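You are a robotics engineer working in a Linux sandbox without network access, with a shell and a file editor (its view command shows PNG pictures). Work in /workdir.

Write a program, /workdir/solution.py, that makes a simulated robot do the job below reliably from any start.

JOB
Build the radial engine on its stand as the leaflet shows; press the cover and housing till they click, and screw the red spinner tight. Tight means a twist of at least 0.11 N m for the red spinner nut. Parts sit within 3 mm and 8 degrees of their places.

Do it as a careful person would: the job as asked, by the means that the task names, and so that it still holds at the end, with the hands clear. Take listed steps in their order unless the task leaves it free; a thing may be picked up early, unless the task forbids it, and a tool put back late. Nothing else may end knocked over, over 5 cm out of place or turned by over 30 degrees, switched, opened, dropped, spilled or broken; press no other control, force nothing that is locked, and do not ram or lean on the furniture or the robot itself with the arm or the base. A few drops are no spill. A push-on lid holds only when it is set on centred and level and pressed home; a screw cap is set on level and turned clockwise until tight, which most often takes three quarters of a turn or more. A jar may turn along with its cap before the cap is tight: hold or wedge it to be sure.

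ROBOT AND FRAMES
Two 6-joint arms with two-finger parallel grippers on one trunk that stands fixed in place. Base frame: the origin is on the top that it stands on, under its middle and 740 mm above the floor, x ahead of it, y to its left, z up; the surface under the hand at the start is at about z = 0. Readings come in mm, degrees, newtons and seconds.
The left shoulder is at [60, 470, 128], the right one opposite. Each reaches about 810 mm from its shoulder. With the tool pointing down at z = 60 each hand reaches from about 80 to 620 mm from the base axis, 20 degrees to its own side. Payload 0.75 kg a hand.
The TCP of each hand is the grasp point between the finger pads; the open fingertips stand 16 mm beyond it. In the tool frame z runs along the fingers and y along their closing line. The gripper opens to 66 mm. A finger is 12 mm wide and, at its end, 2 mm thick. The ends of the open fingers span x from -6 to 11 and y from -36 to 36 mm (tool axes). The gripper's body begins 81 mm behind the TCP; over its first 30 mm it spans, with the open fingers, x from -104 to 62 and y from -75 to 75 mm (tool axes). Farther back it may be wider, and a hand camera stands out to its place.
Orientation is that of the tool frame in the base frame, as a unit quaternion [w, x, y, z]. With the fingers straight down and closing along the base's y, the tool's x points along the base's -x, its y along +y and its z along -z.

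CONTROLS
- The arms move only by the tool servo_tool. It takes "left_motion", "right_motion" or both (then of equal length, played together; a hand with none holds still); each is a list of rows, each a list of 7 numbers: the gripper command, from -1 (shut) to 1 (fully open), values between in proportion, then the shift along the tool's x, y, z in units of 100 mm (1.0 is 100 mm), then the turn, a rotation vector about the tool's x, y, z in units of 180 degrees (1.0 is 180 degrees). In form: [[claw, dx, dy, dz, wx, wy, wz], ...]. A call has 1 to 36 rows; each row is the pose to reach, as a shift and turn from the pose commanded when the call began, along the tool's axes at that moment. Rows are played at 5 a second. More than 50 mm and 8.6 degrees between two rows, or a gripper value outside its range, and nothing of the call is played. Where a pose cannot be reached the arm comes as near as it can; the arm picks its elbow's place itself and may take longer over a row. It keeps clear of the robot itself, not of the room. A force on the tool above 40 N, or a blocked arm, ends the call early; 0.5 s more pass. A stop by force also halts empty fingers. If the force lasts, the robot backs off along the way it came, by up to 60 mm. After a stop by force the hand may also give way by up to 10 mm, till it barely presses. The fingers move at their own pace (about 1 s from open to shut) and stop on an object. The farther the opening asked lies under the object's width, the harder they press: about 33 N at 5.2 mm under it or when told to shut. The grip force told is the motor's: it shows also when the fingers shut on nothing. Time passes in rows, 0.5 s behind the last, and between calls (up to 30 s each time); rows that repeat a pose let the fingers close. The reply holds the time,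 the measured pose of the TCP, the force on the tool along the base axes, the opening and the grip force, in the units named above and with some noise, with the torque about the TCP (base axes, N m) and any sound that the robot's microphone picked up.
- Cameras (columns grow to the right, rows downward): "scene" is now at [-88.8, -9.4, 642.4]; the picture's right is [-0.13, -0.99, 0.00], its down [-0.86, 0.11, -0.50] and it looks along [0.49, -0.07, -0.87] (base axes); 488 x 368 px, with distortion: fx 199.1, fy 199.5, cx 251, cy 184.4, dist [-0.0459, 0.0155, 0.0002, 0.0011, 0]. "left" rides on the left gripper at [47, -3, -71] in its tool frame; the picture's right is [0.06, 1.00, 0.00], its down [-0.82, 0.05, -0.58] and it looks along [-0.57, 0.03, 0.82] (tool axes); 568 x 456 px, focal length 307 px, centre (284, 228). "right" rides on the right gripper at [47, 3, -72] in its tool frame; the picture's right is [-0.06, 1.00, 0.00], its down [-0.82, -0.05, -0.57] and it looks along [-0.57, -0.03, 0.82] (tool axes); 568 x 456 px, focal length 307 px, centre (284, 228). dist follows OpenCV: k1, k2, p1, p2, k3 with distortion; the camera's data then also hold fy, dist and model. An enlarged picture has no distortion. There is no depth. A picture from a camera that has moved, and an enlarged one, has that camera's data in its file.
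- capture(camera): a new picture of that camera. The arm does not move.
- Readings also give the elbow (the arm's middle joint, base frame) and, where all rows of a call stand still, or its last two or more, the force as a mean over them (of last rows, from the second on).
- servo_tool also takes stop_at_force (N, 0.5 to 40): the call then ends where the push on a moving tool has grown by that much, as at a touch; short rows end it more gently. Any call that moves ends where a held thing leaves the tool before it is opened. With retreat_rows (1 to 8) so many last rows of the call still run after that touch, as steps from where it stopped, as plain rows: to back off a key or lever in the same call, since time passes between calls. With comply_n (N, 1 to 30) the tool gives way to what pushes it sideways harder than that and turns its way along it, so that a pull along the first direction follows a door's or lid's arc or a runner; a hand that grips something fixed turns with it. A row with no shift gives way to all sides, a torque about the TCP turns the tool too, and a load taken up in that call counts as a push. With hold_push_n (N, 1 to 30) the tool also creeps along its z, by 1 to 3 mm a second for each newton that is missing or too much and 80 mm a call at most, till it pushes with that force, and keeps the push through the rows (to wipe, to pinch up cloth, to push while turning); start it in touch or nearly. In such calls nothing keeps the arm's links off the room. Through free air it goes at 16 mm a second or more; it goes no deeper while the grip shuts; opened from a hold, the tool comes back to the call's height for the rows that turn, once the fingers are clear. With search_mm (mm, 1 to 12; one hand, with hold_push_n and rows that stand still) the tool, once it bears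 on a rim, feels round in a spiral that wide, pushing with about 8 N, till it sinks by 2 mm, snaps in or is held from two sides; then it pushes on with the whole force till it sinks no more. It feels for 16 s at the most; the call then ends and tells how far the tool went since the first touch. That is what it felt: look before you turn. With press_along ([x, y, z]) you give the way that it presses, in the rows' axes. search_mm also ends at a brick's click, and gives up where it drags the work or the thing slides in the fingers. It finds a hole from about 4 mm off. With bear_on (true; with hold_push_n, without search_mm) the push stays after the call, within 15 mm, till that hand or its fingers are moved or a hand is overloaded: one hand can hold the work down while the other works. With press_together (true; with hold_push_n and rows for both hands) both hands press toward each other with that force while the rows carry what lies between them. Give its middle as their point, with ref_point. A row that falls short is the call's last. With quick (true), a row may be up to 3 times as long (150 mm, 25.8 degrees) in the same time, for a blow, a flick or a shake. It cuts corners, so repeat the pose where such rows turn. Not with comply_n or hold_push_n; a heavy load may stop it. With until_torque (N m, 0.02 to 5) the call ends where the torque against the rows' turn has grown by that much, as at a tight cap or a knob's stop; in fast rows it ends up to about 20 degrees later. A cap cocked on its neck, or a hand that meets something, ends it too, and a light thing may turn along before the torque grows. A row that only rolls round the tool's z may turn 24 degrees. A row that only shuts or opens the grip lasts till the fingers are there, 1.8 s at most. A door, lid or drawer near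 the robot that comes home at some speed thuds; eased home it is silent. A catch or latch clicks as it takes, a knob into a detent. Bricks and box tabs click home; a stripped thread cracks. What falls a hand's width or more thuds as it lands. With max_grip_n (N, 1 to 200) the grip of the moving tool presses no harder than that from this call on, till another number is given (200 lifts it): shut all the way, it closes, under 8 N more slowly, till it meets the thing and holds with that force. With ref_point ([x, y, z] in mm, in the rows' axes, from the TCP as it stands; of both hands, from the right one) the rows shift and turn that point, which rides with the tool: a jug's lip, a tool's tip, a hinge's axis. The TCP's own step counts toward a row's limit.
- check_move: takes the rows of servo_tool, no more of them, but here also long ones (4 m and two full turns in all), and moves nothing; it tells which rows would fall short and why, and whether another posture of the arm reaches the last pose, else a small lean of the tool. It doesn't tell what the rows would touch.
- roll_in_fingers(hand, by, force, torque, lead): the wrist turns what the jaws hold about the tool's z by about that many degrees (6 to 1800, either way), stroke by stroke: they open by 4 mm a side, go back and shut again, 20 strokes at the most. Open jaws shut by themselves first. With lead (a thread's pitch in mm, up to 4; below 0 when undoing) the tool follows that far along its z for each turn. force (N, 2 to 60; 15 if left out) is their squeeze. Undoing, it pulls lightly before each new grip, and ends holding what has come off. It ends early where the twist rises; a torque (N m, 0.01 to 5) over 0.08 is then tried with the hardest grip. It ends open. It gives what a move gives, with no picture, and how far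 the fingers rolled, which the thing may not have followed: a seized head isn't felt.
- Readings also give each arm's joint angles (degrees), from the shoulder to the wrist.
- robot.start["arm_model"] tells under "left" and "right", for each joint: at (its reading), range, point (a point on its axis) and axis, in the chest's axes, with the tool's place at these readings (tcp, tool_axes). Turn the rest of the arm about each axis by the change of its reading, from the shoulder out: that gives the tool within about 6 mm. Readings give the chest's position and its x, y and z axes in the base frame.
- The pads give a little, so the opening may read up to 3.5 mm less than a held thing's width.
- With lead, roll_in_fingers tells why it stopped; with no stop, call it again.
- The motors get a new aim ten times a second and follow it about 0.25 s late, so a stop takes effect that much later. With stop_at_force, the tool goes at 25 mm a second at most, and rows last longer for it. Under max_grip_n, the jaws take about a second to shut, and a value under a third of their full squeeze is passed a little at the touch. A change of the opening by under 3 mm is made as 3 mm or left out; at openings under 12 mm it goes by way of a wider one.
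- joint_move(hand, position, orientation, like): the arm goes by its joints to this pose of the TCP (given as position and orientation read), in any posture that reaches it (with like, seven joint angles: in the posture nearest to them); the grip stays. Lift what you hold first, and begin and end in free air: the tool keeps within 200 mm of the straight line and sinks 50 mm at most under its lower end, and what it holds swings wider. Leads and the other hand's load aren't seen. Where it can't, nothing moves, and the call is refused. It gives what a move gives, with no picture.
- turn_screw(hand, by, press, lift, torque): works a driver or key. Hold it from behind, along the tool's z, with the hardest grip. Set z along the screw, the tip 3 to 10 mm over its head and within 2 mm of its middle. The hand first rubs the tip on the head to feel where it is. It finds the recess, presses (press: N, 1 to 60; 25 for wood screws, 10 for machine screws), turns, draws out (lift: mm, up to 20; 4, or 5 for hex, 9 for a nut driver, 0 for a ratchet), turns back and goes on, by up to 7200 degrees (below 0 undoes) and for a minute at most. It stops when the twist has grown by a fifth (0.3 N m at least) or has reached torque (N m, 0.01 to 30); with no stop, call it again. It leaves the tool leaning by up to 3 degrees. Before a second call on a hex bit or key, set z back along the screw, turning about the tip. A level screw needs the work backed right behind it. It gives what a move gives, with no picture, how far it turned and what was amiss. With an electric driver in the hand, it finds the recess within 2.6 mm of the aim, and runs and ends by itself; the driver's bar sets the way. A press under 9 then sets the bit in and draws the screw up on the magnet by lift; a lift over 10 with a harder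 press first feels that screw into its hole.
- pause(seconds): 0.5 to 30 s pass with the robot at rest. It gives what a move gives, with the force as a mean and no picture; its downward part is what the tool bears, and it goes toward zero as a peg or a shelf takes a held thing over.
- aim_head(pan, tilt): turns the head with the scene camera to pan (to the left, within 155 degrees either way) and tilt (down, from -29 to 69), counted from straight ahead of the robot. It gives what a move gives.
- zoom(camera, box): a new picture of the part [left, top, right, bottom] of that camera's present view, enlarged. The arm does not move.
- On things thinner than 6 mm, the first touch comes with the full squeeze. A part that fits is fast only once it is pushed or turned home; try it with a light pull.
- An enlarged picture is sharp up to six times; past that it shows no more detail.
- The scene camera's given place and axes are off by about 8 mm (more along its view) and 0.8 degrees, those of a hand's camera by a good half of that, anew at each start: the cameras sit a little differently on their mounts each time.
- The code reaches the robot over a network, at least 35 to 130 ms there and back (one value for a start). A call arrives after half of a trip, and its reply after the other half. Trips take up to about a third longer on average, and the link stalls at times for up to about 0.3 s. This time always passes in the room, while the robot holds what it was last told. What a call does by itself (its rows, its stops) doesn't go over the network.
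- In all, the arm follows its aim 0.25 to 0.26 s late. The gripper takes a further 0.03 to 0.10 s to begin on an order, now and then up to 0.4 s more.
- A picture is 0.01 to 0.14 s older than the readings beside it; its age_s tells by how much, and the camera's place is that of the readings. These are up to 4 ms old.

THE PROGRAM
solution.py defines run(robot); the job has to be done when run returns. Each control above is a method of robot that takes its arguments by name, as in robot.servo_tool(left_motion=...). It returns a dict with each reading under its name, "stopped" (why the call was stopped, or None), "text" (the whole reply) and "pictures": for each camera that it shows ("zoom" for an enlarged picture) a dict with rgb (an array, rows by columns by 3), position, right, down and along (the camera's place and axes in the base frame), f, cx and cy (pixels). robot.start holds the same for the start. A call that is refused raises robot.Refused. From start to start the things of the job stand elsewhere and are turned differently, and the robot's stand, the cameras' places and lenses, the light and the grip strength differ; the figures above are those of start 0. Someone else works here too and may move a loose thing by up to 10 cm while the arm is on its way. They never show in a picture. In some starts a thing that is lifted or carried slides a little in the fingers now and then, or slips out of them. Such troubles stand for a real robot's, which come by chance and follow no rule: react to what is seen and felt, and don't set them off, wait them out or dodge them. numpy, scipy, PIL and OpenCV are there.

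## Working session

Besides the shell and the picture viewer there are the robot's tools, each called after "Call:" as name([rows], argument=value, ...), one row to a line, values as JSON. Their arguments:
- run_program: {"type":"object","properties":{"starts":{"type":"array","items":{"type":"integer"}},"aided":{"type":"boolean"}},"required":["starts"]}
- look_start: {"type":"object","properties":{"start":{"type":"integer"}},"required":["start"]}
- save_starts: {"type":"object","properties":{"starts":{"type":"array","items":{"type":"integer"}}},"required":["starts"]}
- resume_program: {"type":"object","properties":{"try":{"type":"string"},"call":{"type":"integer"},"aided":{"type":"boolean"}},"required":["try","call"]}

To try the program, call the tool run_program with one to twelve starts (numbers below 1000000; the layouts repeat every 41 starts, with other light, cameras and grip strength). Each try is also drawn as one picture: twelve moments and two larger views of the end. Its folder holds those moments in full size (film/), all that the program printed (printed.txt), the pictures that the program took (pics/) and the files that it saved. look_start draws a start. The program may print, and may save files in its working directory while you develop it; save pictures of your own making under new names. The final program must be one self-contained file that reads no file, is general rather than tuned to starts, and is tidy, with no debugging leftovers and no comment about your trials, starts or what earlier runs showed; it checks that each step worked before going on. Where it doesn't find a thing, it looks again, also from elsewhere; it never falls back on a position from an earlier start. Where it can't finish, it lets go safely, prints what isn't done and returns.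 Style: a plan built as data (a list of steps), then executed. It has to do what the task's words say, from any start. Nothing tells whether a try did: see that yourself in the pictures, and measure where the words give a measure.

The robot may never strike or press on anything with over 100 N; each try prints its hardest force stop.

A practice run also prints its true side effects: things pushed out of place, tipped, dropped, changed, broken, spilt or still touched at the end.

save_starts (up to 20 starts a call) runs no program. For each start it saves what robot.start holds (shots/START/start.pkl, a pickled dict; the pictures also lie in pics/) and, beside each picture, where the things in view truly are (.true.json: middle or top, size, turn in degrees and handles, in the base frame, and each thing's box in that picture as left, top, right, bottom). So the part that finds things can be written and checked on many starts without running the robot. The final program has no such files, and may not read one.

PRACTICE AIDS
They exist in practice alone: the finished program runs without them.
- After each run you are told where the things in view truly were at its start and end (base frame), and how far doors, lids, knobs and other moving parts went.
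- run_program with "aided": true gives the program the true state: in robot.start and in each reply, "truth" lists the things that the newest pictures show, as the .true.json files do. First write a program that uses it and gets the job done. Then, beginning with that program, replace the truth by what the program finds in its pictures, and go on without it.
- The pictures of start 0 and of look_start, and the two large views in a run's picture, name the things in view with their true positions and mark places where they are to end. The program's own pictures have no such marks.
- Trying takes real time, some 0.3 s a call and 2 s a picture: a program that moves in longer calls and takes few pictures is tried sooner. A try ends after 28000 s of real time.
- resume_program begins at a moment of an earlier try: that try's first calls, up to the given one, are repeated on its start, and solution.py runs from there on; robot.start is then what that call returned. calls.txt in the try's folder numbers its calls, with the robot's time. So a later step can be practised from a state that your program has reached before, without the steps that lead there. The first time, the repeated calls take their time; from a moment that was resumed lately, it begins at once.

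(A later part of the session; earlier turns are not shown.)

```bash
cd /workdir && ls -la . src dev && cat src/a_poses.py src/b_shapes.py src/c_models.py
```

```text
.:
total 9916
drwxr-xr-x  8 agent agent    4096 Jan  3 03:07 .
drwxr-xr-x 22 root  root     4096 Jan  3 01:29 ..
drwxr-xr-x  2 agent agent    4096 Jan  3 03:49 dev
-rw-r--r--  1 agent agent   73362 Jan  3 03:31 m.png
-rw-r--r--  1 agent agent 1862769 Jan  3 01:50 m2.png
-rw-r--r--  1 agent agent 1932023 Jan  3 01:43 m3.png
-rw-r--r--  1 agent agent 2474126 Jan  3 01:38 m4.png
-rw-r--r--  1 agent agent 1376882 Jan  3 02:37 m_cover.png
-rw-r--r--  1 agent agent 1128172 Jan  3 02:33 m_gear.png
-rw-r--r--  1 agent agent 1230669 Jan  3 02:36 m_housing.png
drwxr-xr-x  2 agent agent    4096 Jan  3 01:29 pics
drwxr-xr-x 14 agent agent    4096 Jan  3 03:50 runs
drwxr-xr-x 22 agent agent    4096 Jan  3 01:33 shots
-rw-r--r--  1 agent agent   26635 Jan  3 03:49 solution.py
drwxr-xr-x  2 agent agent    4096 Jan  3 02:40 src
drwxr-xr-x  3 agent agent    4096 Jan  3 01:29 start0

dev:
total 176
drwxr-xr-x 2 agent agent 4096 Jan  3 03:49 .
drwxr-xr-x 8 agent agent 4096 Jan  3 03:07 ..
-rw-r--r-- 1 agent agent 1278 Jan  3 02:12 an5.py
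-rw-r--r-- 1 agent agent 1453 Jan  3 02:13 an5b.py
-rw-r--r-- 1 agent agent 1163 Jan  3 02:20 an5c.py
-rw-r--r-- 1 agent agent 1293 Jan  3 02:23 an5d.py
-rw-r--r-- 1 agent agent 1021 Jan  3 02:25 an5e.py
-rw-r--r-- 1 agent agent  789 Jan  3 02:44 an8.py
-rw-r--r-- 1 agent agent  599 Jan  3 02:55 an8b.py
-rw-r--r-- 1 agent agent  922 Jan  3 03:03 an8c.py
-rw-r--r-- 1 agent agent 1270 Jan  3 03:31 an9.py
-rw-r--r-- 1 agent agent 5646 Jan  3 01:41 base.py
-rw-r--r-- 1 agent agent 3441 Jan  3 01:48 bundle.py
-rw-r--r-- 1 agent agent 1520 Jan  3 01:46 cal003.py
-rw-r--r-- 1 agent agent 6286 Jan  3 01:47 cams003.pkl
-rw-r--r-- 1 agent agent 1735 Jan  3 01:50 cyl.pkl
-rw-r--r-- 1 agent agent 1052 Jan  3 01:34 e1.py
-rw-r--r-- 1 agent agent 2164 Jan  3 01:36 e2.py
-rw-r--r-- 1 agent agent 1196 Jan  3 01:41 e3.py
-rw-r--r-- 1 agent agent 1004 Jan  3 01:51 e4.py
-rw-r--r-- 1 agent agent 1216 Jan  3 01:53 e5.py
-rw-r--r-- 1 agent agent 1913 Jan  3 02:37 fit2.py
-rw-r--r-- 1 agent agent 1799 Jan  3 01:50 fit_cyl.py
-rw-r--r-- 1 agent agent 2652 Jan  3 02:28 fit_fing.py
-rw-r--r-- 1 agent agent 1746 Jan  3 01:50 fit_rest.py
-rw-r--r-- 1 agent agent 1297 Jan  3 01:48 fit_stand.py
-rw-r--r-- 1 agent agent  519 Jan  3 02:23 fix_true.py
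-rw-r--r-- 1 agent agent 9534 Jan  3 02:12 geo.py
-rw-r--r-- 1 agent agent 3117 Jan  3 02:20 gridcal.py
-rw-r--r-- 1 agent agent 2940 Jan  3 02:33 lib.py
-rw-r--r-- 1 agent agent  688 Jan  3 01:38 mont.py
-rw-r--r-- 1 agent agent 2071 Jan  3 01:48 stand.pkl
-rw-r--r-- 1 agent agent  709 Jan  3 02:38 t_mount.py
-rw-r--r-- 1 agent agent  538 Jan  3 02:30 v1.py
-rw-r--r-- 1 agent agent  964 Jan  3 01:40 vis.py
-rw-r--r-- 1 agent agent 2335 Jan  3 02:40 x1.py
-rw-r--r-- 1 agent agent  962 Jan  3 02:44 x2.py
-rw-r--r-- 1 agent agent  741 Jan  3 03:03 x3.py
-rw-r--r-- 1 agent agent 1439 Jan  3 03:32 x4.py
-rw-r--r-- 1 agent agent 1170 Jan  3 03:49 x5.py

src:
total 44
drwxr-xr-x 2 agent agent 4096 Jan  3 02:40 .
drwxr-xr-x 8 agent agent 4096 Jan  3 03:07 ..
-rw-r--r-- 1 agent agent 1610 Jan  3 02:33 a_poses.py
-rw-r--r-- 1 agent agent 3067 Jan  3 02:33 b_shapes.py
-rw-r--r-- 1 agent agent 3049 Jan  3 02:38 c_models.py
-rw-r--r-- 1 agent agent 9437 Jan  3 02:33 d_match.py
-rw-r--r-- 1 agent agent 8302 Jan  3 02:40 e_arm.py
"""Builds the radial engine.

Lengths are in mm and angles in degrees; a pose is a 4 x 4 matrix. Parts are found with the scene camera,
and then located closely by fitting wire models to the edges in the hand cameras' pictures. Each arm first
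calibrates itself on its fingertips and on the stand, and is driven joint by joint against its friction.
"""
import cv2
import numpy as np
from scipy.optimize import least_squares
from scipy.spatial.transform import Rotation


class Trouble(Exception):
    """A step did not work out."""


# ---------------------------------------------------------------- poses

def unit(v):
    return v / np.maximum(np.linalg.norm(v, axis=-1, keepdims=True), 1e-9)


def pose(R=None, p=(0, 0, 0)):
    T = np.eye(4)
    if R is not None:
        T[:3, :3] = R
    T[:3, 3] = p
    return T


def shift(*p):
    return pose(p=p)


def twist(x):
    """The pose of three shifts and a rotation vector."""
    return pose(cv2.Rodrigues(np.radians(np.array(x[3:], float)))[0], x[:3])


def untwist(T):
    return np.r_[T[:3, 3], Rotation.from_matrix(T[:3, :3]).as_rotvec(degrees=True)]


def turn(axis, angle):
    return twist(np.eye(6)[3 + 'xyz'.index(axis)] * angle)


def inv(T):
    return pose(T[:3, :3].T, -T[:3, :3].T @ T[:3, 3])


def apply(T, points):
    return np.asarray(points, float) @ T[:3, :3].T + T[:3, 3]


def squared_up(axes):
    u, _, vt = np.linalg.svd(np.array(axes, float).T)
    return u @ vt


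def heading(T):
    return np.degrees(np.arctan2(T[1, 0] - T[0, 1], T[0, 0] + T[1, 1]))


def lean(T):
    return np.degrees(np.arccos(np.clip(T[2, 2], -1, 1)))


# ---------------------------------------------------------------- wire models

class Shape:
    """Triangles that hide things, and edges (two ends and the normals of the two faces that meet there)."""

    def __init__(self, tris, edges):
        self.tris, self.edges = tris, edges

    def __add__(self, other):
        return Shape(np.concatenate([self.tris, other.tris]), np.concatenate([self.edges, other.edges]))

    def __radd__(self, _):
        return self

    def at(self, T):
        edges = self.edges @ T[:3, :3].T
        edges[:, :2] += T[:3, 3]
        return Shape(apply(T, self.tris), edges)

    def around(self, n):
        return sum(self.at(turn('z', 360 / n * k)) for k in range(n))

    def blind(self):
        return Shape(self.tris, self.edges[:0])


def loft(rings, caps=True):
    a = np.array(rings, float)
    b = np.roll(a, -1, 1)
    sides = unit(np.cross(b[1:] - a[:-1], a[1:] - b[:-1]))
    tris = [np.stack([a[:-1], b[:-1], b[1:]], 2), np.stack([a[:-1], b[1:], a[1:]], 2)]
    ends = [sides[0], sides[-1]]
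    for k, sign in ((0, -1), (-1, 1)) if caps else ():
        mid = np.broadcast_to(a[k].mean(0), a[k].shape)
        ends[k] = np.broadcast_to(sign * unit(np.cross(a[k] - mid, b[k] - mid).sum(0)), mid.shape)
        tris.append(np.stack([a[k], b[k], mid][::sign], 1))
    faces = np.concatenate([ends[0][None], sides, ends[1][None]])
    edges = [np.stack([a, b, faces[:-1], faces[1:]], 2), np.stack([a[:-1], a[1:], np.roll(sides, 1, 1), sides], 2)]
    return Shape(np.concatenate([t.reshape(-1, 3, 3) for t in tris]),
                 np.concatenate([e.reshape(-1, 4, 3) for e in edges]))


def prism(corners, z0, z1):
    return loft([[(x, y, z) for x, y in corners] for z in (z0, z1)])


def lathe(profile, n=32, caps=True):
    a = np.arange(n) * 2 * np.pi / n
    return loft([np.c_[r * np.cos(a), r * np.sin(a), np.full(n, z)] for r, z in profile], caps)


def rectangle(x0, x1, y0, y1, z):
    return [(x0, y0, z), (x1, y0, z), (x1, y1, z), (x0, y1, z)]


def box(x0, x1, y0, y1, z0, z1):
    return loft([rectangle(x0, x1, y0, y1, z) for z in (z0, z1)])


def chamfered(x0, x1, y0, y1, z0, z1, c):
    def ring(z, inset, cut):
        l, r, f, b = x0 + inset, x1 - inset, y0 + inset, y1 - inset
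        return [(l + cut, f, z), (r - cut, f, z), (r, f + cut, z), (r, b - cut, z),
                (r - cut, b, z), (l + cut, b, z), (l, b - cut, z), (l, f + cut, z)]
    return loft([ring(z0, c, .05), ring(z0 + c, 0, c), ring(z1 - c, 0, c), ring(z1, c, .05)])


def rod(a, b, r):
    d = np.subtract(b, a)
    R = Rotation.align_vectors([d], [[0, 0, 1]])[0].as_matrix()
    return lathe([(r, 0), (r, np.linalg.norm(d))], 12).at(pose(R, a))


def repeated(corners, n):
    """The corners of one sector, repeated all round."""
    flat = np.c_[corners, np.zeros(len(corners))]
    return np.concatenate([apply(turn('z', 360 / n * k), flat)[:, :2] for k in range(n)])


def cog(n, root, tip, wide, narrow, z0, z1):
    return prism(repeated([(root, -wide), (tip, -narrow), (tip, narrow), (root, wide)], n), z0, z1)


def stand_model():
    slot = [(33.77, 11.2), (38.27, 11.2), (38.27, 7.95), (44.65, 7.95)]
    sector = [(x, -y) for x, y in slot[::-1]] + slot + [(41.2, 19.84)]
    case = prism(repeated(sector, 7), 45, 66.6) + lathe([(45.6, 40.9), (45.6, 45)], 48)
    boss = loft([rectangle(-h, h, -h, h, z) for h, z in ((9.94, 66.6), (9.94, 72.2), (8.54, 74))])
    ring = lathe([(82.9 + 3.3 * np.cos(a), 38.2 + 3.3 * np.sin(a)) for a in np.arange(13) * np.pi / 6], 56, False)
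    spokes = (box(77, 89, -7.9, 7.9, 36, 44) + rod((20, 0, 23), (77, 0, 36.4), 2.33)).around(7)
    return case + boss + ring + spokes + lathe([(65, 5), (65, 13.9)], 48)


def cylinder_model():
    """Its flange is toward -x, its head toward +x."""
    fins = sum(lathe([(10.9, x), (10.9, x + 1.43)], 24) for x in -15.67 + 2.9 * np.arange(10))
    barrel = (fins + lathe([(7.5, -15.7), (7.5, 13.9)], 16).blind()).at(shift(0, 0, 11.07) @ turn('y', 90))
    ends = box(-28, -24, -11, 11, 0, 21.6) + box(-24, -15.7, -7.54, 7.54, 2, 19.1)
    ends += chamfered(13.9, 28, -11, 11, 0, 22.1, 1.63)
    valves = sum(chamfered(15.9, 27, 6 * s - 3.43, 6 * s + 3.43, 21.1, 25.1, 1)
                 + rod((-14.2, 3.1 * s, 21.3), (15.9, 6 * s, 23.3), .9) for s in (1, -1))
    return barrel + ends + valves


def cover_model():
    """Its pins stand on its x and y axes, square with the socket underneath."""
    dish = lathe([(45, 0), (45, 7.2), (40.96, 10.8), (35.45, 10.8), (35.45, 15.56), (32.93, 15.56), (32.93, 10.8)], 48)
    sun = cog(16, 9.62, 11.17, 1.28, .55, 10.8, 24.65).at(turn('z', 7.3))
    return dish + sun + lathe([(2.53, 10.8), (2.53, 18.7), (1.43, 20.8)], 14).at(shift(21.5, 0, 0)).around(4)


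def gear_model():
    return cog(14, 8, 9.45, 1.22, .62, 0, 12.6) + lathe([(2.8, 12.6), (2.8, 12.62)], 20)


def housing_model():
    return lathe([(39.3, 0), (39.3, 15.4), (32, 22.5), (25, 26.4), (19, 28.6), (12.94, 29.65), (12.94, 41.5),
                  (3.94, 41.5), (3.94, 60.85), (2.95, 62.4)], 48)


def propeller_model():
    def section(x, chord, thick, pitch):
        a = np.arange(12) * np.pi / 6
        flat = np.c_[np.zeros(12), chord * np.cos(a), thick * np.sin(a)]
        return apply(shift(x, 0, 7) @ turn('x', pitch), flat)
    blade = loft([section(*s) for s in ((12, 5, 4, 30), (30, 8, 3, 25), (55, 11.5, 2.2, 20), (80, 11, 1.7, 15),
                                        (100, 8, 1.2, 12), (114, 3, .8, 10))])
    return lathe([(13, 0), (13, 14)]) + lathe([(4.5, 14), (4.5, 14.02)], 20) + blade.around(2)


def spinner_model():
    return lathe([(14, 0), (14, 10), (12.5, 18), (8, 27), (3, 31)])


def fingers(width, length=38):
    """Both fingers, as far back as length, in the frame of the fingertips."""
    def finger(side):
        return loft([rectangle(-5 - .357 * d, 5 + .196 * d,
                               *sorted(side * (width / 2 + y) for y in (-.14 + .103 * d, 1.48 + .453 * d)), -d)
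                     for d in (length, 0)])
    both = finger(1) + finger(-1)
    return Shape(both.tris, both.edges[both.edges[:, :2, 2].max(1) > -1])
```

```bash
cd /workdir && cat src/d_match.py src/e_arm.py
```

```text
# ---------------------------------------------------------------- fitting models to pictures

def sample(image, uv):
    uv = (uv - .5).astype(np.float32)
    return cv2.remap(image, uv[..., 0], uv[..., 1], cv2.INTER_LINEAR, borderMode=cv2.BORDER_REPLICATE)


def hidden(points, tris):
    """Which points (camera frame) lie behind one of the triangles."""
    a, b, c = tris.transpose(1, 0, 2)
    n = np.cross(b - a, c - a)
    depth = (n * a).sum(1)
    a, b, c, n, depth = (x[depth < -1e-6].astype(np.float32) for x in (a, b, c, n, depth))
    walls = [np.cross(u, v).T for u, v in ((a, b), (b, c), (c, a))]
    near = (points - .25 * unit(points)).astype(np.float32)
    out = np.zeros(len(points), bool)
    for k in range(0, len(points), 64):
        p = near[k:k + 64]
        inside = np.maximum(np.maximum(p @ walls[0], p @ walls[1]), p @ walls[2]) <= 0
        out[k:k + 64] = (inside & (p @ n.T < depth)).any(1)
    return out


class Picture:
    """A picture with its lens and its edges. Poses in here are those of shapes in the camera's frame."""

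    def __init__(self, data):
        self.rgb, self.f = data['rgb'], float(data['f'])
        self.centre = np.array([data['cx'], data['cy']], float)
        self.size = np.array(self.rgb.shape[1::-1])
        self.camera = pose(squared_up([data['right'], data['down'], data['along']]), data['position'])
        self.smooth = cv2.GaussianBlur(self.rgb.astype(np.float32), (0, 0), .9)
        self.gx, self.gy = (cv2.Sobel(self.smooth, -1, *d, ksize=3) / 8 for d in ((1, 0), (0, 1)))
        self.power = (self.gx ** 2 + self.gy ** 2).sum(2)
        self.grain = 1.6 * np.sqrt(np.percentile(self.power[::3, ::3], 40))
        self.maps = {}

    def project(self, points):
        return points[..., :2] / points[..., 2:] * self.f + self.centre

    def shows(self, points, margin=3):
        uv = self.project(points)
        return (points[..., 2] > 15) & ((uv > margin) & (uv < self.size - margin)).all(-1)

    def outline(self, shape, T, cover=None, gap=5.):
        """Points on the edges that can be seen, and the edges' directions (both in the shape's frame)."""
        a, b, n1, n2 = shape.edges.transpose(1, 0, 2)
        view = inv(T)[:3, 3] - (a + b) / 2
        s1, s2 = (n1 * view).sum(1), (n2 * view).sum(1)
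        keep = (s1 * s2 < 0) | ((s1 > 0) & ((n1 * n2).sum(1) < .8))
        keep &= (apply(T, a)[:, 2] > 15) & (apply(T, b)[:, 2] > 15)
        a, b = a[keep], b[keep]
        length = np.linalg.norm(self.project(apply(T, a)) - self.project(apply(T, b)), axis=1)
        ends = np.r_[0, np.cumsum(length)]
        along = np.arange(gap / 2, ends[-1], gap)
        k = np.searchsorted(ends, along) - 1
        margin = np.clip(2 / length[k], 0, .5)
        points = a[k] + (b - a)[k] * np.clip((along - ends[k]) / length[k], margin, 1 - margin)[:, None]
        seen = self.shows(apply(T, points))
        tris = apply(T, shape.tris)
        seen[seen] = ~hidden(apply(T, points[seen]), tris if cover is None else np.concatenate([tris, cover.tris]))
        return points[seen], unit(b - a)[k[seen]]

    def normals(self, T, points, directions):
        uv = self.project(apply(T, points))
        t = unit(self.project(apply(T, points + .1 * directions)) - uv)
        return uv, np.c_[-t[:, 1], t[:, 0]]

    def crossings(self, uv, n, reach):
        """Along each normal: where edges that run the same way cross it, and how clear they are (0 to 1)."""
        steps = np.arange(-reach - 1, reach + 1.1)
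        t = np.c_[n[:, 1], -n[:, 0]][:, None]
        at = uv[:, None] + n[:, None] * steps[:, None]
        gx, gy, colour = (sum(sample(g, at + t * k) for k in (-1.5, 0, 1.5)) / 3
                          for g in (self.gx, self.gy, self.smooth))
        across = np.linalg.norm(gx * n[:, None, :1] + gy * n[:, None, 1:], axis=2)
        along = np.linalg.norm(gx * t[..., :1] + gy * t[..., 1:], axis=2)
        l, m, r = across[:, :-2], across[:, 1:-1], across[:, 2:]
        peak = (m > l) & (m >= r) & (along[:, 1:-1] < .6 * m)
        where = steps[1:-1] + np.where(peak, .5 * (l - r) / np.minimum(l - 2 * m + r, -1e-6), 0)
        return where, peak * m ** 2 / (m ** 2 + (self.grain + .015 * colour[:, 1:-1].mean(2)) ** 2)

    def nearness(self, blur):
        """For eight directions, how much more of such an edge lies near each pixel than round about."""
        if blur not in self.maps:
            clear = self.power / (self.power + (1.5 * self.grain + .03 * self.smooth.mean(2)) ** 2)
            c = (self.gx ** 2 - self.gy ** 2).sum(2) / (self.power + 1e-6)
            s = 2 * (self.gx * self.gy).sum(2) / (self.power + 1e-6)
            maps = []
            for a in np.arange(8) * np.pi / 4:
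                m = np.clip(2 * clear * (c * np.cos(a) + s * np.sin(a) - .5), 0, 1).astype(np.float32)
                m = cv2.GaussianBlur(cv2.dilate(m, np.ones((blur, blur))), (0, 0), .5 * blur)
                maps.append(m - .5 * cv2.blur(m, (6 * blur + 9,) * 2))
            self.maps[blur] = np.array(maps)
        return self.maps[blur]

    def directions(self, T, points, directions):
        uv, n = self.normals(T, points, directions)
        return uv.astype(int), np.round(np.arctan2(n[:, 1], n[:, 0]) * 8 / np.pi).astype(int) % 8

    def slide(self, shape, T, radius, cover=None, blur=3, gap=4.):
        """Slides the outline over the picture by up to radius pixels; gives the best score and its pose."""
        points, directions = self.outline(shape, T, cover, gap)
        if len(points) < 12:
            return -1., T
        uv, ways = self.directions(T, points, directions)
        r = int(radius)
        low, high = uv.min(0) - r, uv.max(0) + r + 1
        inner = self.nearness(blur)[:, max(low[1], 0):high[1], max(low[0], 0):high[0]]
        maps = np.pad(inner, [(0, 0)] + [(max(-low[k], 0), max(high[k] - self.size[k], 0)) for k in (1, 0)])
        score = sum(maps[k, v:v + 2 * r + 1, u:u + 2 * r + 1] for k, (u, v) in zip(ways, uv - uv.min(0)))
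        dv, du = np.array(np.unravel_index(score.argmax(), score.shape)) - r
        mid = apply(T, points.mean(0))
        moved = mid + np.array([du, dv, 0]) * mid[2] / self.f
        return float(score.max()) / len(points), twist(np.r_[0, 0, 0, np.degrees(np.cross(unit(mid), unit(moved)))]) @ T

    def search(self, shape, T, spread, cover=None, blurs=(9, 9, 5, 5, 3, 3), count=1200):
        """Tries a cloud of poses round T and draws it in on those that match best; gives the score and pose."""
        rng = np.random.default_rng(0)
        spread = np.array(spread, float)
        cloud = rng.normal(size=(count, 6)) * spread
        best, top = np.zeros(6), -1.
        for k, blur in enumerate(blurs):
            if k % 2 == 0:
                points, directions = self.outline(shape, T @ twist(best), cover)
                if len(points) < 12:
                    return -1., T
                some = rng.permutation(len(points))[:260]
                points, ways = points[some], self.directions(T @ twist(best), points[some], directions[some])[1]
            R = T[:3, :3] @ Rotation.from_rotvec(cloud[:, 3:], degrees=True).as_matrix()
            uv = self.project(points @ R.transpose(0, 2, 1) + apply(T, cloud[:, None, :3]))
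            u, v = np.clip(uv, 0, self.size - 1).astype(int).transpose(2, 0, 1)
            score = self.nearness(blur)[ways, v, u].mean(1) - .004 * ((cloud / spread) ** 2).sum(1)
            elite = cloud[np.argsort(-score)[:count // 30]]
            best, top = elite[0], score.max()
            a, b, c = elite[rng.integers(len(elite), size=(3, count))]
            cloud = a + (b - c) * rng.uniform(.1, .7, (count, 1)) + .02 * spread * rng.normal(size=(count, 6))
            cloud[:len(elite)] = elite
        return float(top), T @ twist(best)


def refine(pictures, shape, T, spread, cover=None, prior=None, reaches=(5, 3, 2)):
    """Draws the outline onto the pictures' edges; gives the share of it that is met, and the pose."""
    prior = T if prior is None else prior
    weight = np.diag(1 / np.square(np.array(spread, float)))
    met = []
    for reach in reaches:
        found = []
        for picture in pictures:
            points, directions = picture.outline(shape, T, cover)
            if len(points) > 3:
                r = max(2, int(reach * np.sqrt(picture.f / pictures[0].f)))
                uv, n = picture.normals(T, points, directions)
                found.append((picture, points, uv, n, r, *picture.crossings(uv, n, r)))
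        if not found:
            return 0., T
        for step in range(5):
            H, g, met = weight.copy(), -weight @ untwist(inv(prior) @ T), []
            for picture, points, uv, n, r, where, clear in found:
                at = apply(T, points)
                miss = where - ((picture.project(at) - uv) * n).sum(1)[:, None]
                sigma = max(.7, .6 * r * .7 ** step)
                w = clear * np.exp(-.5 * (miss / sigma) ** 2)
                w /= (w.sum(1, keepdims=True) + .3) * (1 + sigma) ** 2
                d = np.c_[n, -(n * at[:, :2]).sum(1) / at[:, 2]] * picture.f / at[:, 2:] @ T[:3, :3]
                J = np.c_[d, np.radians(np.cross(points, d))]
                H += J.T @ (J * w.sum(1)[:, None])
                g += J.T @ (w * miss).sum(1)
                met.append((clear * (np.abs(miss) < 1.3)).max(1))
            T = T @ twist(np.linalg.solve(H, g))
    return float(np.concatenate(met).mean()), T


# ---------------------------------------------------------------- the arms

TIPS = shift(3.5, 0, 16)
DOWN = turn('x', 180)
JOINTS = [0, 1, 3, 4, 5, 6]


def reading(reply, side):
    w, x, y, z = reply[side + '_orientation']
    return pose(Rotation.from_quat([x, y, z, w]).as_matrix(), reply[side + '_position'])


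class Arm:
    """One arm. Its poses are those of the fingertips; q holds the joint angles as the motors read them."""

    def __init__(self, robot, side):
        self.robot, self.side = robot, side
        model, chest = robot.start['arm_model'][side], np.array(robot.start['chest position'])
        self.zero = np.array(model['at'])[JOINTS]
        self.low, self.high = np.array(model['range'])[JOINTS].T
        self.points = np.array(model['point'])[JOINTS] + chest
        self.axes = unit(np.array(model['axis'])[JOINTS])
        self.tool = pose(squared_up(model['tool_axes']), model['tcp'] + chest)
        self.bias, self.base, self.sightings = np.zeros(6), np.zeros(3), []
        self.read(robot.start)
        self.mount = inv(reading(robot.start, side) @ TIPS) @ Picture(robot.start['pictures'][side]).camera
        self.opening = 66.
        self.sag = np.array([-.1, -.8, .4, 0, 0, 0])
        self.play = np.array([.37, .7, .55, .1, .15, .3])
        self.way = np.zeros(6)
        self.aim, self.aim_known = self.forward(self.q + self.sag), False

    def forward(self, q, jacobian=False):
        R, t, axes, points = np.eye(3), np.zeros(3), [], []
        for axis, point, angle in zip(self.axes, self.points, np.radians(q - self.zero)):
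            axes.append(R @ axis)
            points.append(R @ point + t)
            R = R @ cv2.Rodrigues(axis * angle)[0]
            t = points[-1] - R @ point
        T = pose(R, t) @ self.tool
        return (T, np.c_[np.cross(axes, T[:3, 3] - points), 200 * np.array(axes)].T) if jacobian else T

    def inverse(self, T, q, low=-np.inf, high=np.inf):
        """Joint angles near q for a pose of the tool, and by how much they miss it."""
        for _ in range(25):
            now, J = self.forward(q, True)
            miss = np.r_[T[:3, 3] - now[:3, 3], 200 * cv2.Rodrigues(T[:3, :3] @ now[:3, :3].T)[0].ravel()]
            step = np.degrees(np.linalg.solve(J.T @ J + 20 * np.eye(6), J.T @ miss))
            last, q = q, np.clip(q + step * min(1, 25 / (np.abs(step).max() + 1e-9)), low, high)
            if np.abs(q - last).max() < .002:
                break
        return q, np.linalg.norm(miss)

    def tips(self, q=None):
        return shift(*self.base) @ self.forward((self.q if q is None else q) + self.bias) @ TIPS

    def camera(self):
        return self.tips() @ self.mount

    def joints_for(self, T, near=None):
        """The usual posture for a pose (or the one near a given posture), and by how much it misses the pose."""
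        T = shift(*-self.base) @ T @ inv(TIPS)
        if near is None:
            x, y = T[:2, 3] - self.points[0, :2]
            near = np.array([np.degrees(np.arctan2(y, x)) * self.axes[0, 2], 10, 80, 0, 90, 0])
            now, J = self.forward(near, True)
            near[5] = heading(inv(now) @ T) * np.sign(J[3:, 5] @ now[:3, 2])
        low = np.maximum(self.low + 3, [-180, -180, 22, -180, 15, -180])
        q, miss = self.inverse(T, near + self.bias, low + self.bias, self.high - 3 + self.bias)
        return q - self.bias, miss

    def read(self, reply):
        self.q = self.inverse(reading(reply, self.side), np.array(reply[self.side + '_joint angles'])[JOINTS])[0]
        self.width = reply[self.side + '_grip_width']
        self.force = np.array(reply[self.side + '_contact_force'])
        self.reply = reply

    def send(self, aims, **options):
        """Plays commanded poses of the tool."""
        rows = [[self.opening / 33 - 1, *(untwist(inv(self.aim) @ aim) / np.repeat([100, 180], 3))] for aim in aims]
        reply = self.robot.servo_tool(**{self.side + '_motion': np.array(rows).tolist()}, **options)
        self.read(reply)
        self.aim = aims[-1]
        if reply['stopped'] or 'out of reach' in reply['text']:
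            self.aim, self.aim_known = self.forward(self.q + self.sag), False
            return False
        return True

    def follow(self, postures, pace=30., learn=True, **options):
        """Goes through postures, commanding each joint beyond its target by what its friction takes."""
        path, before = [self.q], self.way.copy()
        for q in postures:
            steps = [untwist(inv(self.tips(a)) @ self.tips(b)) for a, b in pairs(np.linspace(path[-1], q, 5))]
            count = 4 * max(max(np.linalg.norm(s[:3]) / pace, np.linalg.norm(s[3:]) / 5.5) for s in steps)
            path += list(np.linspace(path[-1], q, int(count) + 2)[1:])
        aims = []
        for a, b in pairs(path):
            way = np.where(np.abs(b - a) > .012, np.sign(b - a), self.way)
            if (way != self.way).any():
                aims.append(self.forward(a + self.sag + way * self.play))
            self.way = way
            aims.append(self.forward(b + self.sag + way * self.play))
        aims.append(aims[-1])
        for k in range(0, len(aims), 30):
            if not self.send(aims[k:k + 30], **options):
                return False
        if learn:
            miss = np.clip(path[-1] - self.q, -1, 1)
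            share = .5 * ((self.way != before) & (np.abs(path[-1] - path[0]) < 1.5))
            self.play = np.clip(self.play + share * miss * self.way, 0, 1.5)
            self.sag += (1 - share) * miss
        return True

    def resume(self):
        """Makes the commanded pose known again; the hand has to be in free air."""
        aim = self.forward(self.q + self.sag)
        x, y, z, w = Rotation.from_matrix(aim[:3, :3]).as_quat()
        self.read(self.robot.joint_move(hand=self.side, position=aim[:3, 3].tolist(), orientation=[w, x, y, z],
                                        like=np.insert(self.q, 2, 0).tolist()))
        self.aim, self.aim_known = aim, True

    def line(self, T, pace=30., **options):
        """Moves straight to a pose."""
        start, postures = self.tips(), [self.q]
        turning = untwist(inv(start) @ T) * [0, 0, 0, 1, 1, 1]
        way = T[:3, 3] - start[:3, 3]
        for k in np.linspace(0, 1, int(np.linalg.norm(way) / 15) + 2)[1:]:
            postures.append(self.joints_for(shift(*way * k) @ start @ twist(turning * k), postures[-1])[0])
        return self.follow(postures[1:], pace, **options)

    def settle(self, T, tolerance=.2):
        """Corrects until the readings agree with a pose nearby."""
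        for _ in range(5):
            if np.linalg.norm(untwist(inv(T) @ self.tips())) < tolerance or not self.line(T, 5):
                break

    def grip(self, opening, **options):
        self.opening = opening
        return self.send([self.aim] * 5, **options)

    def look(self, *spots):
        """A whole picture, and an enlarged one for each spot (a point and a radius round it)."""
        pictures = [Picture(self.robot.capture(camera=self.side)['pictures'][self.side])]
        for point, radius in spots:
            pictures.append(enlarge(self.robot, self.side, pictures[0], apply(inv(self.camera()), point), radius))
        return pictures

    def calibrate(self, seen, stand):
        """Takes one more sighting of the stand and works out by how much the readings are off."""
        self.sightings.append((self.q, seen))

        def misfit(x):
            self.bias, self.base = x[:6], x[6:]
            misses = [untwist(inv(stand) @ self.tips(q) @ self.mount @ T) for q, T in self.sightings]
            return np.r_[(misses / np.repeat([.6, .15], 3)).ravel(), x / [2, 1.5, 1.5, 3, 3, 3, 10, 10, 3]]
        misfit(least_squares(misfit, np.r_[self.bias, self.base], loss='soft_l1').x)


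def pairs(items):
    return zip(items[:-1], items[1:])


def enlarge(robot, camera, whole, point, radius):
    """An enlarged picture round a point that is given in the camera's frame."""
    half = whole.size / whole.size[1] * np.clip(radius * whole.f / point[2], whole.size[1] / 12, whole.size[1] / 2.2)
    centre = np.clip(whole.project(point), half, whole.size - half)
    return Picture(robot.zoom(camera=camera, box=[*map(float, centre - half), *map(float, centre + half)])['pictures']['zoom'])
```

```bash
cd /workdir && cat dev/lib.py dev/x1.py dev/fit2.py dev/mont.py dev/x5.py
```

```text
import glob,pickle,sys,json,time
for _f in sorted(glob.glob('/workdir/src/[a-y]_*.py')):
    exec(compile(open(_f).read(),_f,'exec'))
np.set_printoptions(precision=2,suppress=True,linewidth=200)
def loadpic(path):
    j=json.load(open(path.replace('.png','.json'))); j['rgb']=cv2.imread(path)[:,:,::-1].copy(); return Picture(j)
def draw(pic,shape,T,cover=None,scale=1,col=(0,255,0),im=None,gamma=.7):
    if im is None:
        im=cv2.resize(pic.rgb,None,fx=scale,fy=scale,interpolation=cv2.INTER_CUBIC); im=(255*(im/255.)**gamma).astype(np.uint8)
    if shape is None: return im
    P,D=pic.outline(shape,T,cover,gap=3.5/scale)
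    for u in pic.project(apply(T,P))*scale: cv2.circle(im,(int(u[0]*8-4),int(u[1]*8-4)),4,col,-1,cv2.LINE_AA,3)
    return im
def tile(ims,cols,out='/workdir/m.png'):
    h=max(i.shape[0] for i in ims); w=max(i.shape[1] for i in ims)
    W=np.zeros((h*((len(ims)+cols-1)//cols),w*cols,3),np.uint8)
    for k,i in enumerate(ims): W[k//cols*h:k//cols*h+i.shape[0],k%cols*w:k%cols*w+i.shape[1]]=i
    cv2.imwrite(out,W[:,:,::-1])
def bundle(fn,par,free,views,reaches,camw=(.3,.5)):
    """views: [picture, pose]; fits the model's numbers and every view's pose"""
    par=dict(par); Ts=[v[1] for v in views]; T0=list(Ts)
    for R in reaches:
        sh=fn(**par); obs=[]; a,b=sh.edges[:,0],sh.edges[:,1]; L=np.linalg.norm(b-a,axis=1)+1e-9; U=(b-a)/L[:,None]
        for (pic,_),T in zip(views,Ts):
            P,D=pic.outline(sh,T,None,3)
            k=np.array([np.argmin(np.linalg.norm(p-a,axis=1)+np.linalg.norm(p-b,axis=1)-L+(1-U@d)) for p,d in zip(P,D)])
            t=np.linalg.norm(P-a[k],axis=1)/L[k]
            uv,n=pic.normals(T,P,D); wh,sc=pic.crossings(uv,n,int(R+.99)); j=(sc*np.exp(-.5*(wh/R*1.3)**2)).argmax(1); ar=np.arange(len(j)); ok=sc[ar,j]>.3
            obs.append((pic,k[ok],t[ok],(uv+n*wh[ar,j][:,None])[ok],n[ok],np.sqrt(sc[ar,j][ok])))
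        cache={}; x0=np.r_[[par[k] for k in free],np.zeros(6*len(views))]
        def f(x):
            key=tuple(x[:len(free)])
            if key not in cache: cache[key]=fn(**{**par,**dict(zip(free,x))}).edges
            e=cache[key]; xc=x[len(free):].reshape(-1,6); res=[]; pr=[]
            for (pic,k,t,tg,n,w),T,Tz,c in zip(obs,Ts,T0,xc):
                res.append(((pic.project(apply(T@twist(c),e[k,0]+(e[k,1]-e[k,0])*t[:,None]))-tg)*n).sum(1)*w)
                pr.append(untwist(inv(Tz)@T@twist(c))*np.repeat(camw,3))
            r=np.concatenate(res); c=max(.4,R/4); r=np.sign(r)*c*np.sqrt(np.log1p((r/c)**2))
            return np.r_[r,np.ravel(pr),.3*(x-x0)[:len(free)]]
        o=least_squares(f,x0,max_nfev=8,x_scale='jac')
        par.update(zip(free,o.x)); Ts=[T@twist(c) for T,c in zip(Ts,o.x[len(free):].reshape(-1,6))]
    sd=np.sqrt(np.diag(np.linalg.pinv(o.jac.T@o.jac)))
    print('rms',np.sqrt((o.fun**2).mean()).round(3),len(o.fun)); print(', '.join(f'{k}={par[k]:.2f}({s:.2f})' for k,s in zip(free,sd)))
    return par,Ts
import pickle
np.set_printoptions(precision=2,suppress=True,linewidth=200)
STAND=stand_model()
def viewpose(arm,target,dist,yaw,tilt):
    R=turn('z',yaw)@turn('y',tilt)@DOWN
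    p=apply(arm.mount,unit(np.array([0,-.25,1]))*dist)
    return shift(*target)@R@shift(*-p)
def run(robot):
    A={s:Arm(robot,s) for s in ('left','right')}
    for s,g in (('left',1),('right',-1)):
        a=A[s]; a.resume(); a.follow([a.joints_for(shift(260,600*g,260)@turn('z',180+30*g)@DOWN)[0]]); print(a.q,a.sag,a.tips()[:3,3])
    S=shift(370.3,15.1,0); log=[]
    for s,g in (('left',1),('right',-1)):
        a=A[s]
        a.follow([a.joints_for(shift(270,250*g,170)@turn('z',180-45*g)@DOWN)[0]])
        pics=a.look((apply(a.tips(),[0,0,-5]),32)); sh=fingers(a.width); T0=inv(a.mount)
        sc,T=pics[0].search(sh,T0,(6,4,6,.4,.4,.4),blurs=(13,13,9,9,5,5,3,3))
        q,T=refine(pics,sh,T,(6,6,6,.4,.4,.4),prior=T0); a.mount=inv(T); print('mount',q,untwist(T0@a.mount))
        for yaw,tilt,d in ((125,10,230),(50,5,220),(200,5,220),(125,30,200),(-20,-15,210),(160,10,190)):
            T=viewpose(a,[370,15,55],d,yaw*g,tilt); q,miss=a.joints_for(T); print('view',T[:3,3],q,miss)
            a.follow([q])
            pics=a.look(); T0=inv(a.camera())@S; cov=sh.at(inv(a.mount))
            sc,T=pics[0].slide(STAND,T0,60,cov,5); sc,T=pics[0].search(STAND,T,(3,3,6,3,3,4),cov)
            qq,T=refine(pics,STAND,T,(20,20,20,9,9,9),cov)
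            e0=untwist(inv(T0)@T); a.calibrate(T,S); print(round(sc,2),round(qq,2),'pre',e0,'post',untwist(inv(S)@a.camera()@T),a.bias,a.base)
        rng=np.random.default_rng(0)
        T=shift(330,80*g,120)@turn('z',125*g)@turn('y',10)@DOWN
        a.follow([a.joints_for(T)[0]])
        for k in range(6):
            T=twist(np.r_[rng.normal(size=3)*(1 if k%2 else 8),0,0,0])@T@twist(np.r_[0,0,0,rng.normal(size=3)*.5])
            for j in range(4):
                a.line(T,5); print(k,j,untwist(inv(T)@a.tips()),a.sag,a.play)
        for j in range(3):
            a.read(robot.pause(seconds=5)); print('creep',untwist(inv(T)@a.tips()))
        for j in range(8):
            T=shift(0,0,-2)@T; a.line(T,1); print('down',untwist(inv(T)@a.tips()),a.force)
        print(a.reply['text'])
        a.line(shift(0,0,60)@T)
        a.follow([a.joints_for(shift(260,600*g,260)@turn('z',180+30*g)@DOWN)[0]])
from lib import *
def cover(R,z1,R2,z2,ro,ri,zr,zp,sr,st,sw,sn,sz,sph,pR,pr,pz,pr2,pz2):
    s=lathe([(R,0),(R,z1),(R2,z2),(ro,z2),(ro,zr),(ri,zr),(ri,zp)],48)
    s+=cog(16,sr,st,sw,sn,zp,sz)
    return s+lathe([(pr,zp),(pr,pz),(pr2,pz2)],14).at(turn('z',sph)@shift(pR,0,0)).around(4)
def gear(sr,st,sw,sn,h,b):
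    return cog(14,sr,st,sw,sn,0,h)+lathe([(b,h+.02),(b,h-3)],20,False).blind()+lathe([(b,h),(b,h+.02)],20)
def housing(R,z1,r2,z2,r3,z3,r4,z4,z5,rb,zb,rs,zs,rs2,zs2):
    return lathe([(R,0),(R,z1),(r2,z2),(r3,z3),(r4,z4),(rb,z5),(rb,zb),(rs,zb),(rs,zs),(rs2,zs2)],48)
CP=dict(R=45,z1=7.2,R2=41,z2=10.8,ro=35.45,ri=32.9,zr=15.6,zp=10.8,sr=9.6,st=11.2,sw=1.3,sn=.54,sz=24.7,sph=-6,pR=22.2,pr=2.4,pz=20.5,pr2=1.5,pz2=22.5)
GP=dict(sr=7.7,st=9.3,sw=1.1,sn=.45,h=13,b=2.8)
HP=dict(R=39.3,z1=15.5,r2=32,z2=22.5,r3=25,z3=27,r4=19,z4=30,z5=32,rb=13,zb=41.6,rs=4,zs=61,rs2=3,zs2=62.5)
st,log=pickle.load(open('runs/005_start10/log.pkl','rb'))
which=sys.argv[1]
fn,par,idx,O,fixed={'cover':(cover,CP,range(0,10,2),shift(445,-190,5),['R']),'housing':(housing,HP,range(10,20,2),shift(340,-239,5),['R','r2','r3','r4']),
   'gear':(gear,GP,range(20,30,2),shift(527,-262,9)@turn('y',21)@shift(0,0,-6.5),['h'])}[which]
V=[]; sh=fn(**par)
for i in idx:
    full=Picture(log[i][1]['pictures']['right']); z=Picture(log[i+1][1]['pictures']['zoom'])
    T=inv(full.camera)@O
    s,T=full.slide(sh,T,45)
    Tz=inv(z.camera)@full.camera@T
    s2,Tz=z.search(sh,Tz,(3,3,3,3,3,8),blurs=(13,13,9,9,5,5,3,3))
    q,Tz=refine([z],sh,Tz,(9,9,9,5,5,9)); print(round(s,2),round(s2,2),round(q,2),untwist(inv(O)@z.camera@Tz), untwist(inv(z.camera)@full.camera))
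    V.append((z,Tz))
par,Ts=bundle(fn,par,[k for k in par if k not in fixed],V,[8,6,4,3,2,2])
print([round(refine([v[0]],fn(**par),T,(9,9,9,5,5,9))[0],2) for v,T in zip(V,Ts)])
tile([draw(v[0],fn(**par),T,scale=1.2) for v,T in list(zip(V,Ts))[::2]],3,f'm_{which}.png')
import sys
from PIL import Image, ImageDraw
def mont(files, cols, out='m.png', scale=1, rot=0):
    ims=[Image.open(f).convert('RGB') for f in files]
    if rot: ims=[i.rotate(rot) for i in ims]
    w=int(max(i.width for i in ims)*scale); h=int(max(i.height for i in ims)*scale)
    W=Image.new('RGB',(w*cols,h*((len(ims)+cols-1)//cols)))
    for k,(i,f) in enumerate(zip(ims,files)):
        i=i.resize((int(i.width*scale),int(i.height*scale)),Image.LANCZOS)
        ImageDraw.Draw(i).text((3,3),f.split('/')[-1],fill=(255,0,255))
        W.paste(i,((k%cols)*w,(k//cols)*h))
    W.save(out)
if __name__=='__main__':
    mont(sys.argv[4:],int(sys.argv[2]),sys.argv[1],float(sys.argv[3]))
import pickle
np.set_printoptions(precision=2,suppress=True,linewidth=200)
def run(robot):
    a=Arm(robot,'left'); b=Arm(robot,'right')
    b.resume(); b.follow([b.joints_for(shift(260,-600,260)@turn('z',150)@DOWN)[0]])
    a.resume(); T=shift(350,60,120)@turn('z',125)@turn('y',10)@DOWN
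    a.follow([a.joints_for(T)[0]])
    def jm(q):
        C=a.forward(q); x,y,z,w=Rotation.from_matrix(C[:3,:3]).as_quat()
        a.read(robot.joint_move(hand='left',position=C[:3,3].tolist(),orientation=[w,x,y,z],like=np.insert(a.q,2,0).tolist())); a.aim=C
    def sv(q): a.send([a.forward(q)]*2)
    qc=a.q+np.array([0,-1.1,-.5,0,0,0]); log=[]
    for name,mv in (('jm',jm),('sv',sv)):
        mv(qc); mv(qc)
        for j,steps in ((4,[.1]*12+[-.1]*18+[.1]*6),(3,[.1]*8+[-.1]*12+[.1]*4),(1,[.6,.3,.3,.3,.6,.6,-1.8,-.6,-.6,-.6,1.8,.6,-1.5]),(0,[.1]*8+[-.1]*14+[.1]*6),(2,[.15]*8+[-.15]*14+[.15]*6)):
            D=[]; t=a.reply['t']
            for d in steps:
                q=a.q; qc[j]+=d; mv(qc); D.append(a.q-q)
            D=np.array(D); print(name,j,round((a.reply['t']-t)/len(steps),2),'rms',np.sqrt((D**2).mean(0)),'steps',' '.join('%d'%round(100*x) for x in D[:,j]))
```

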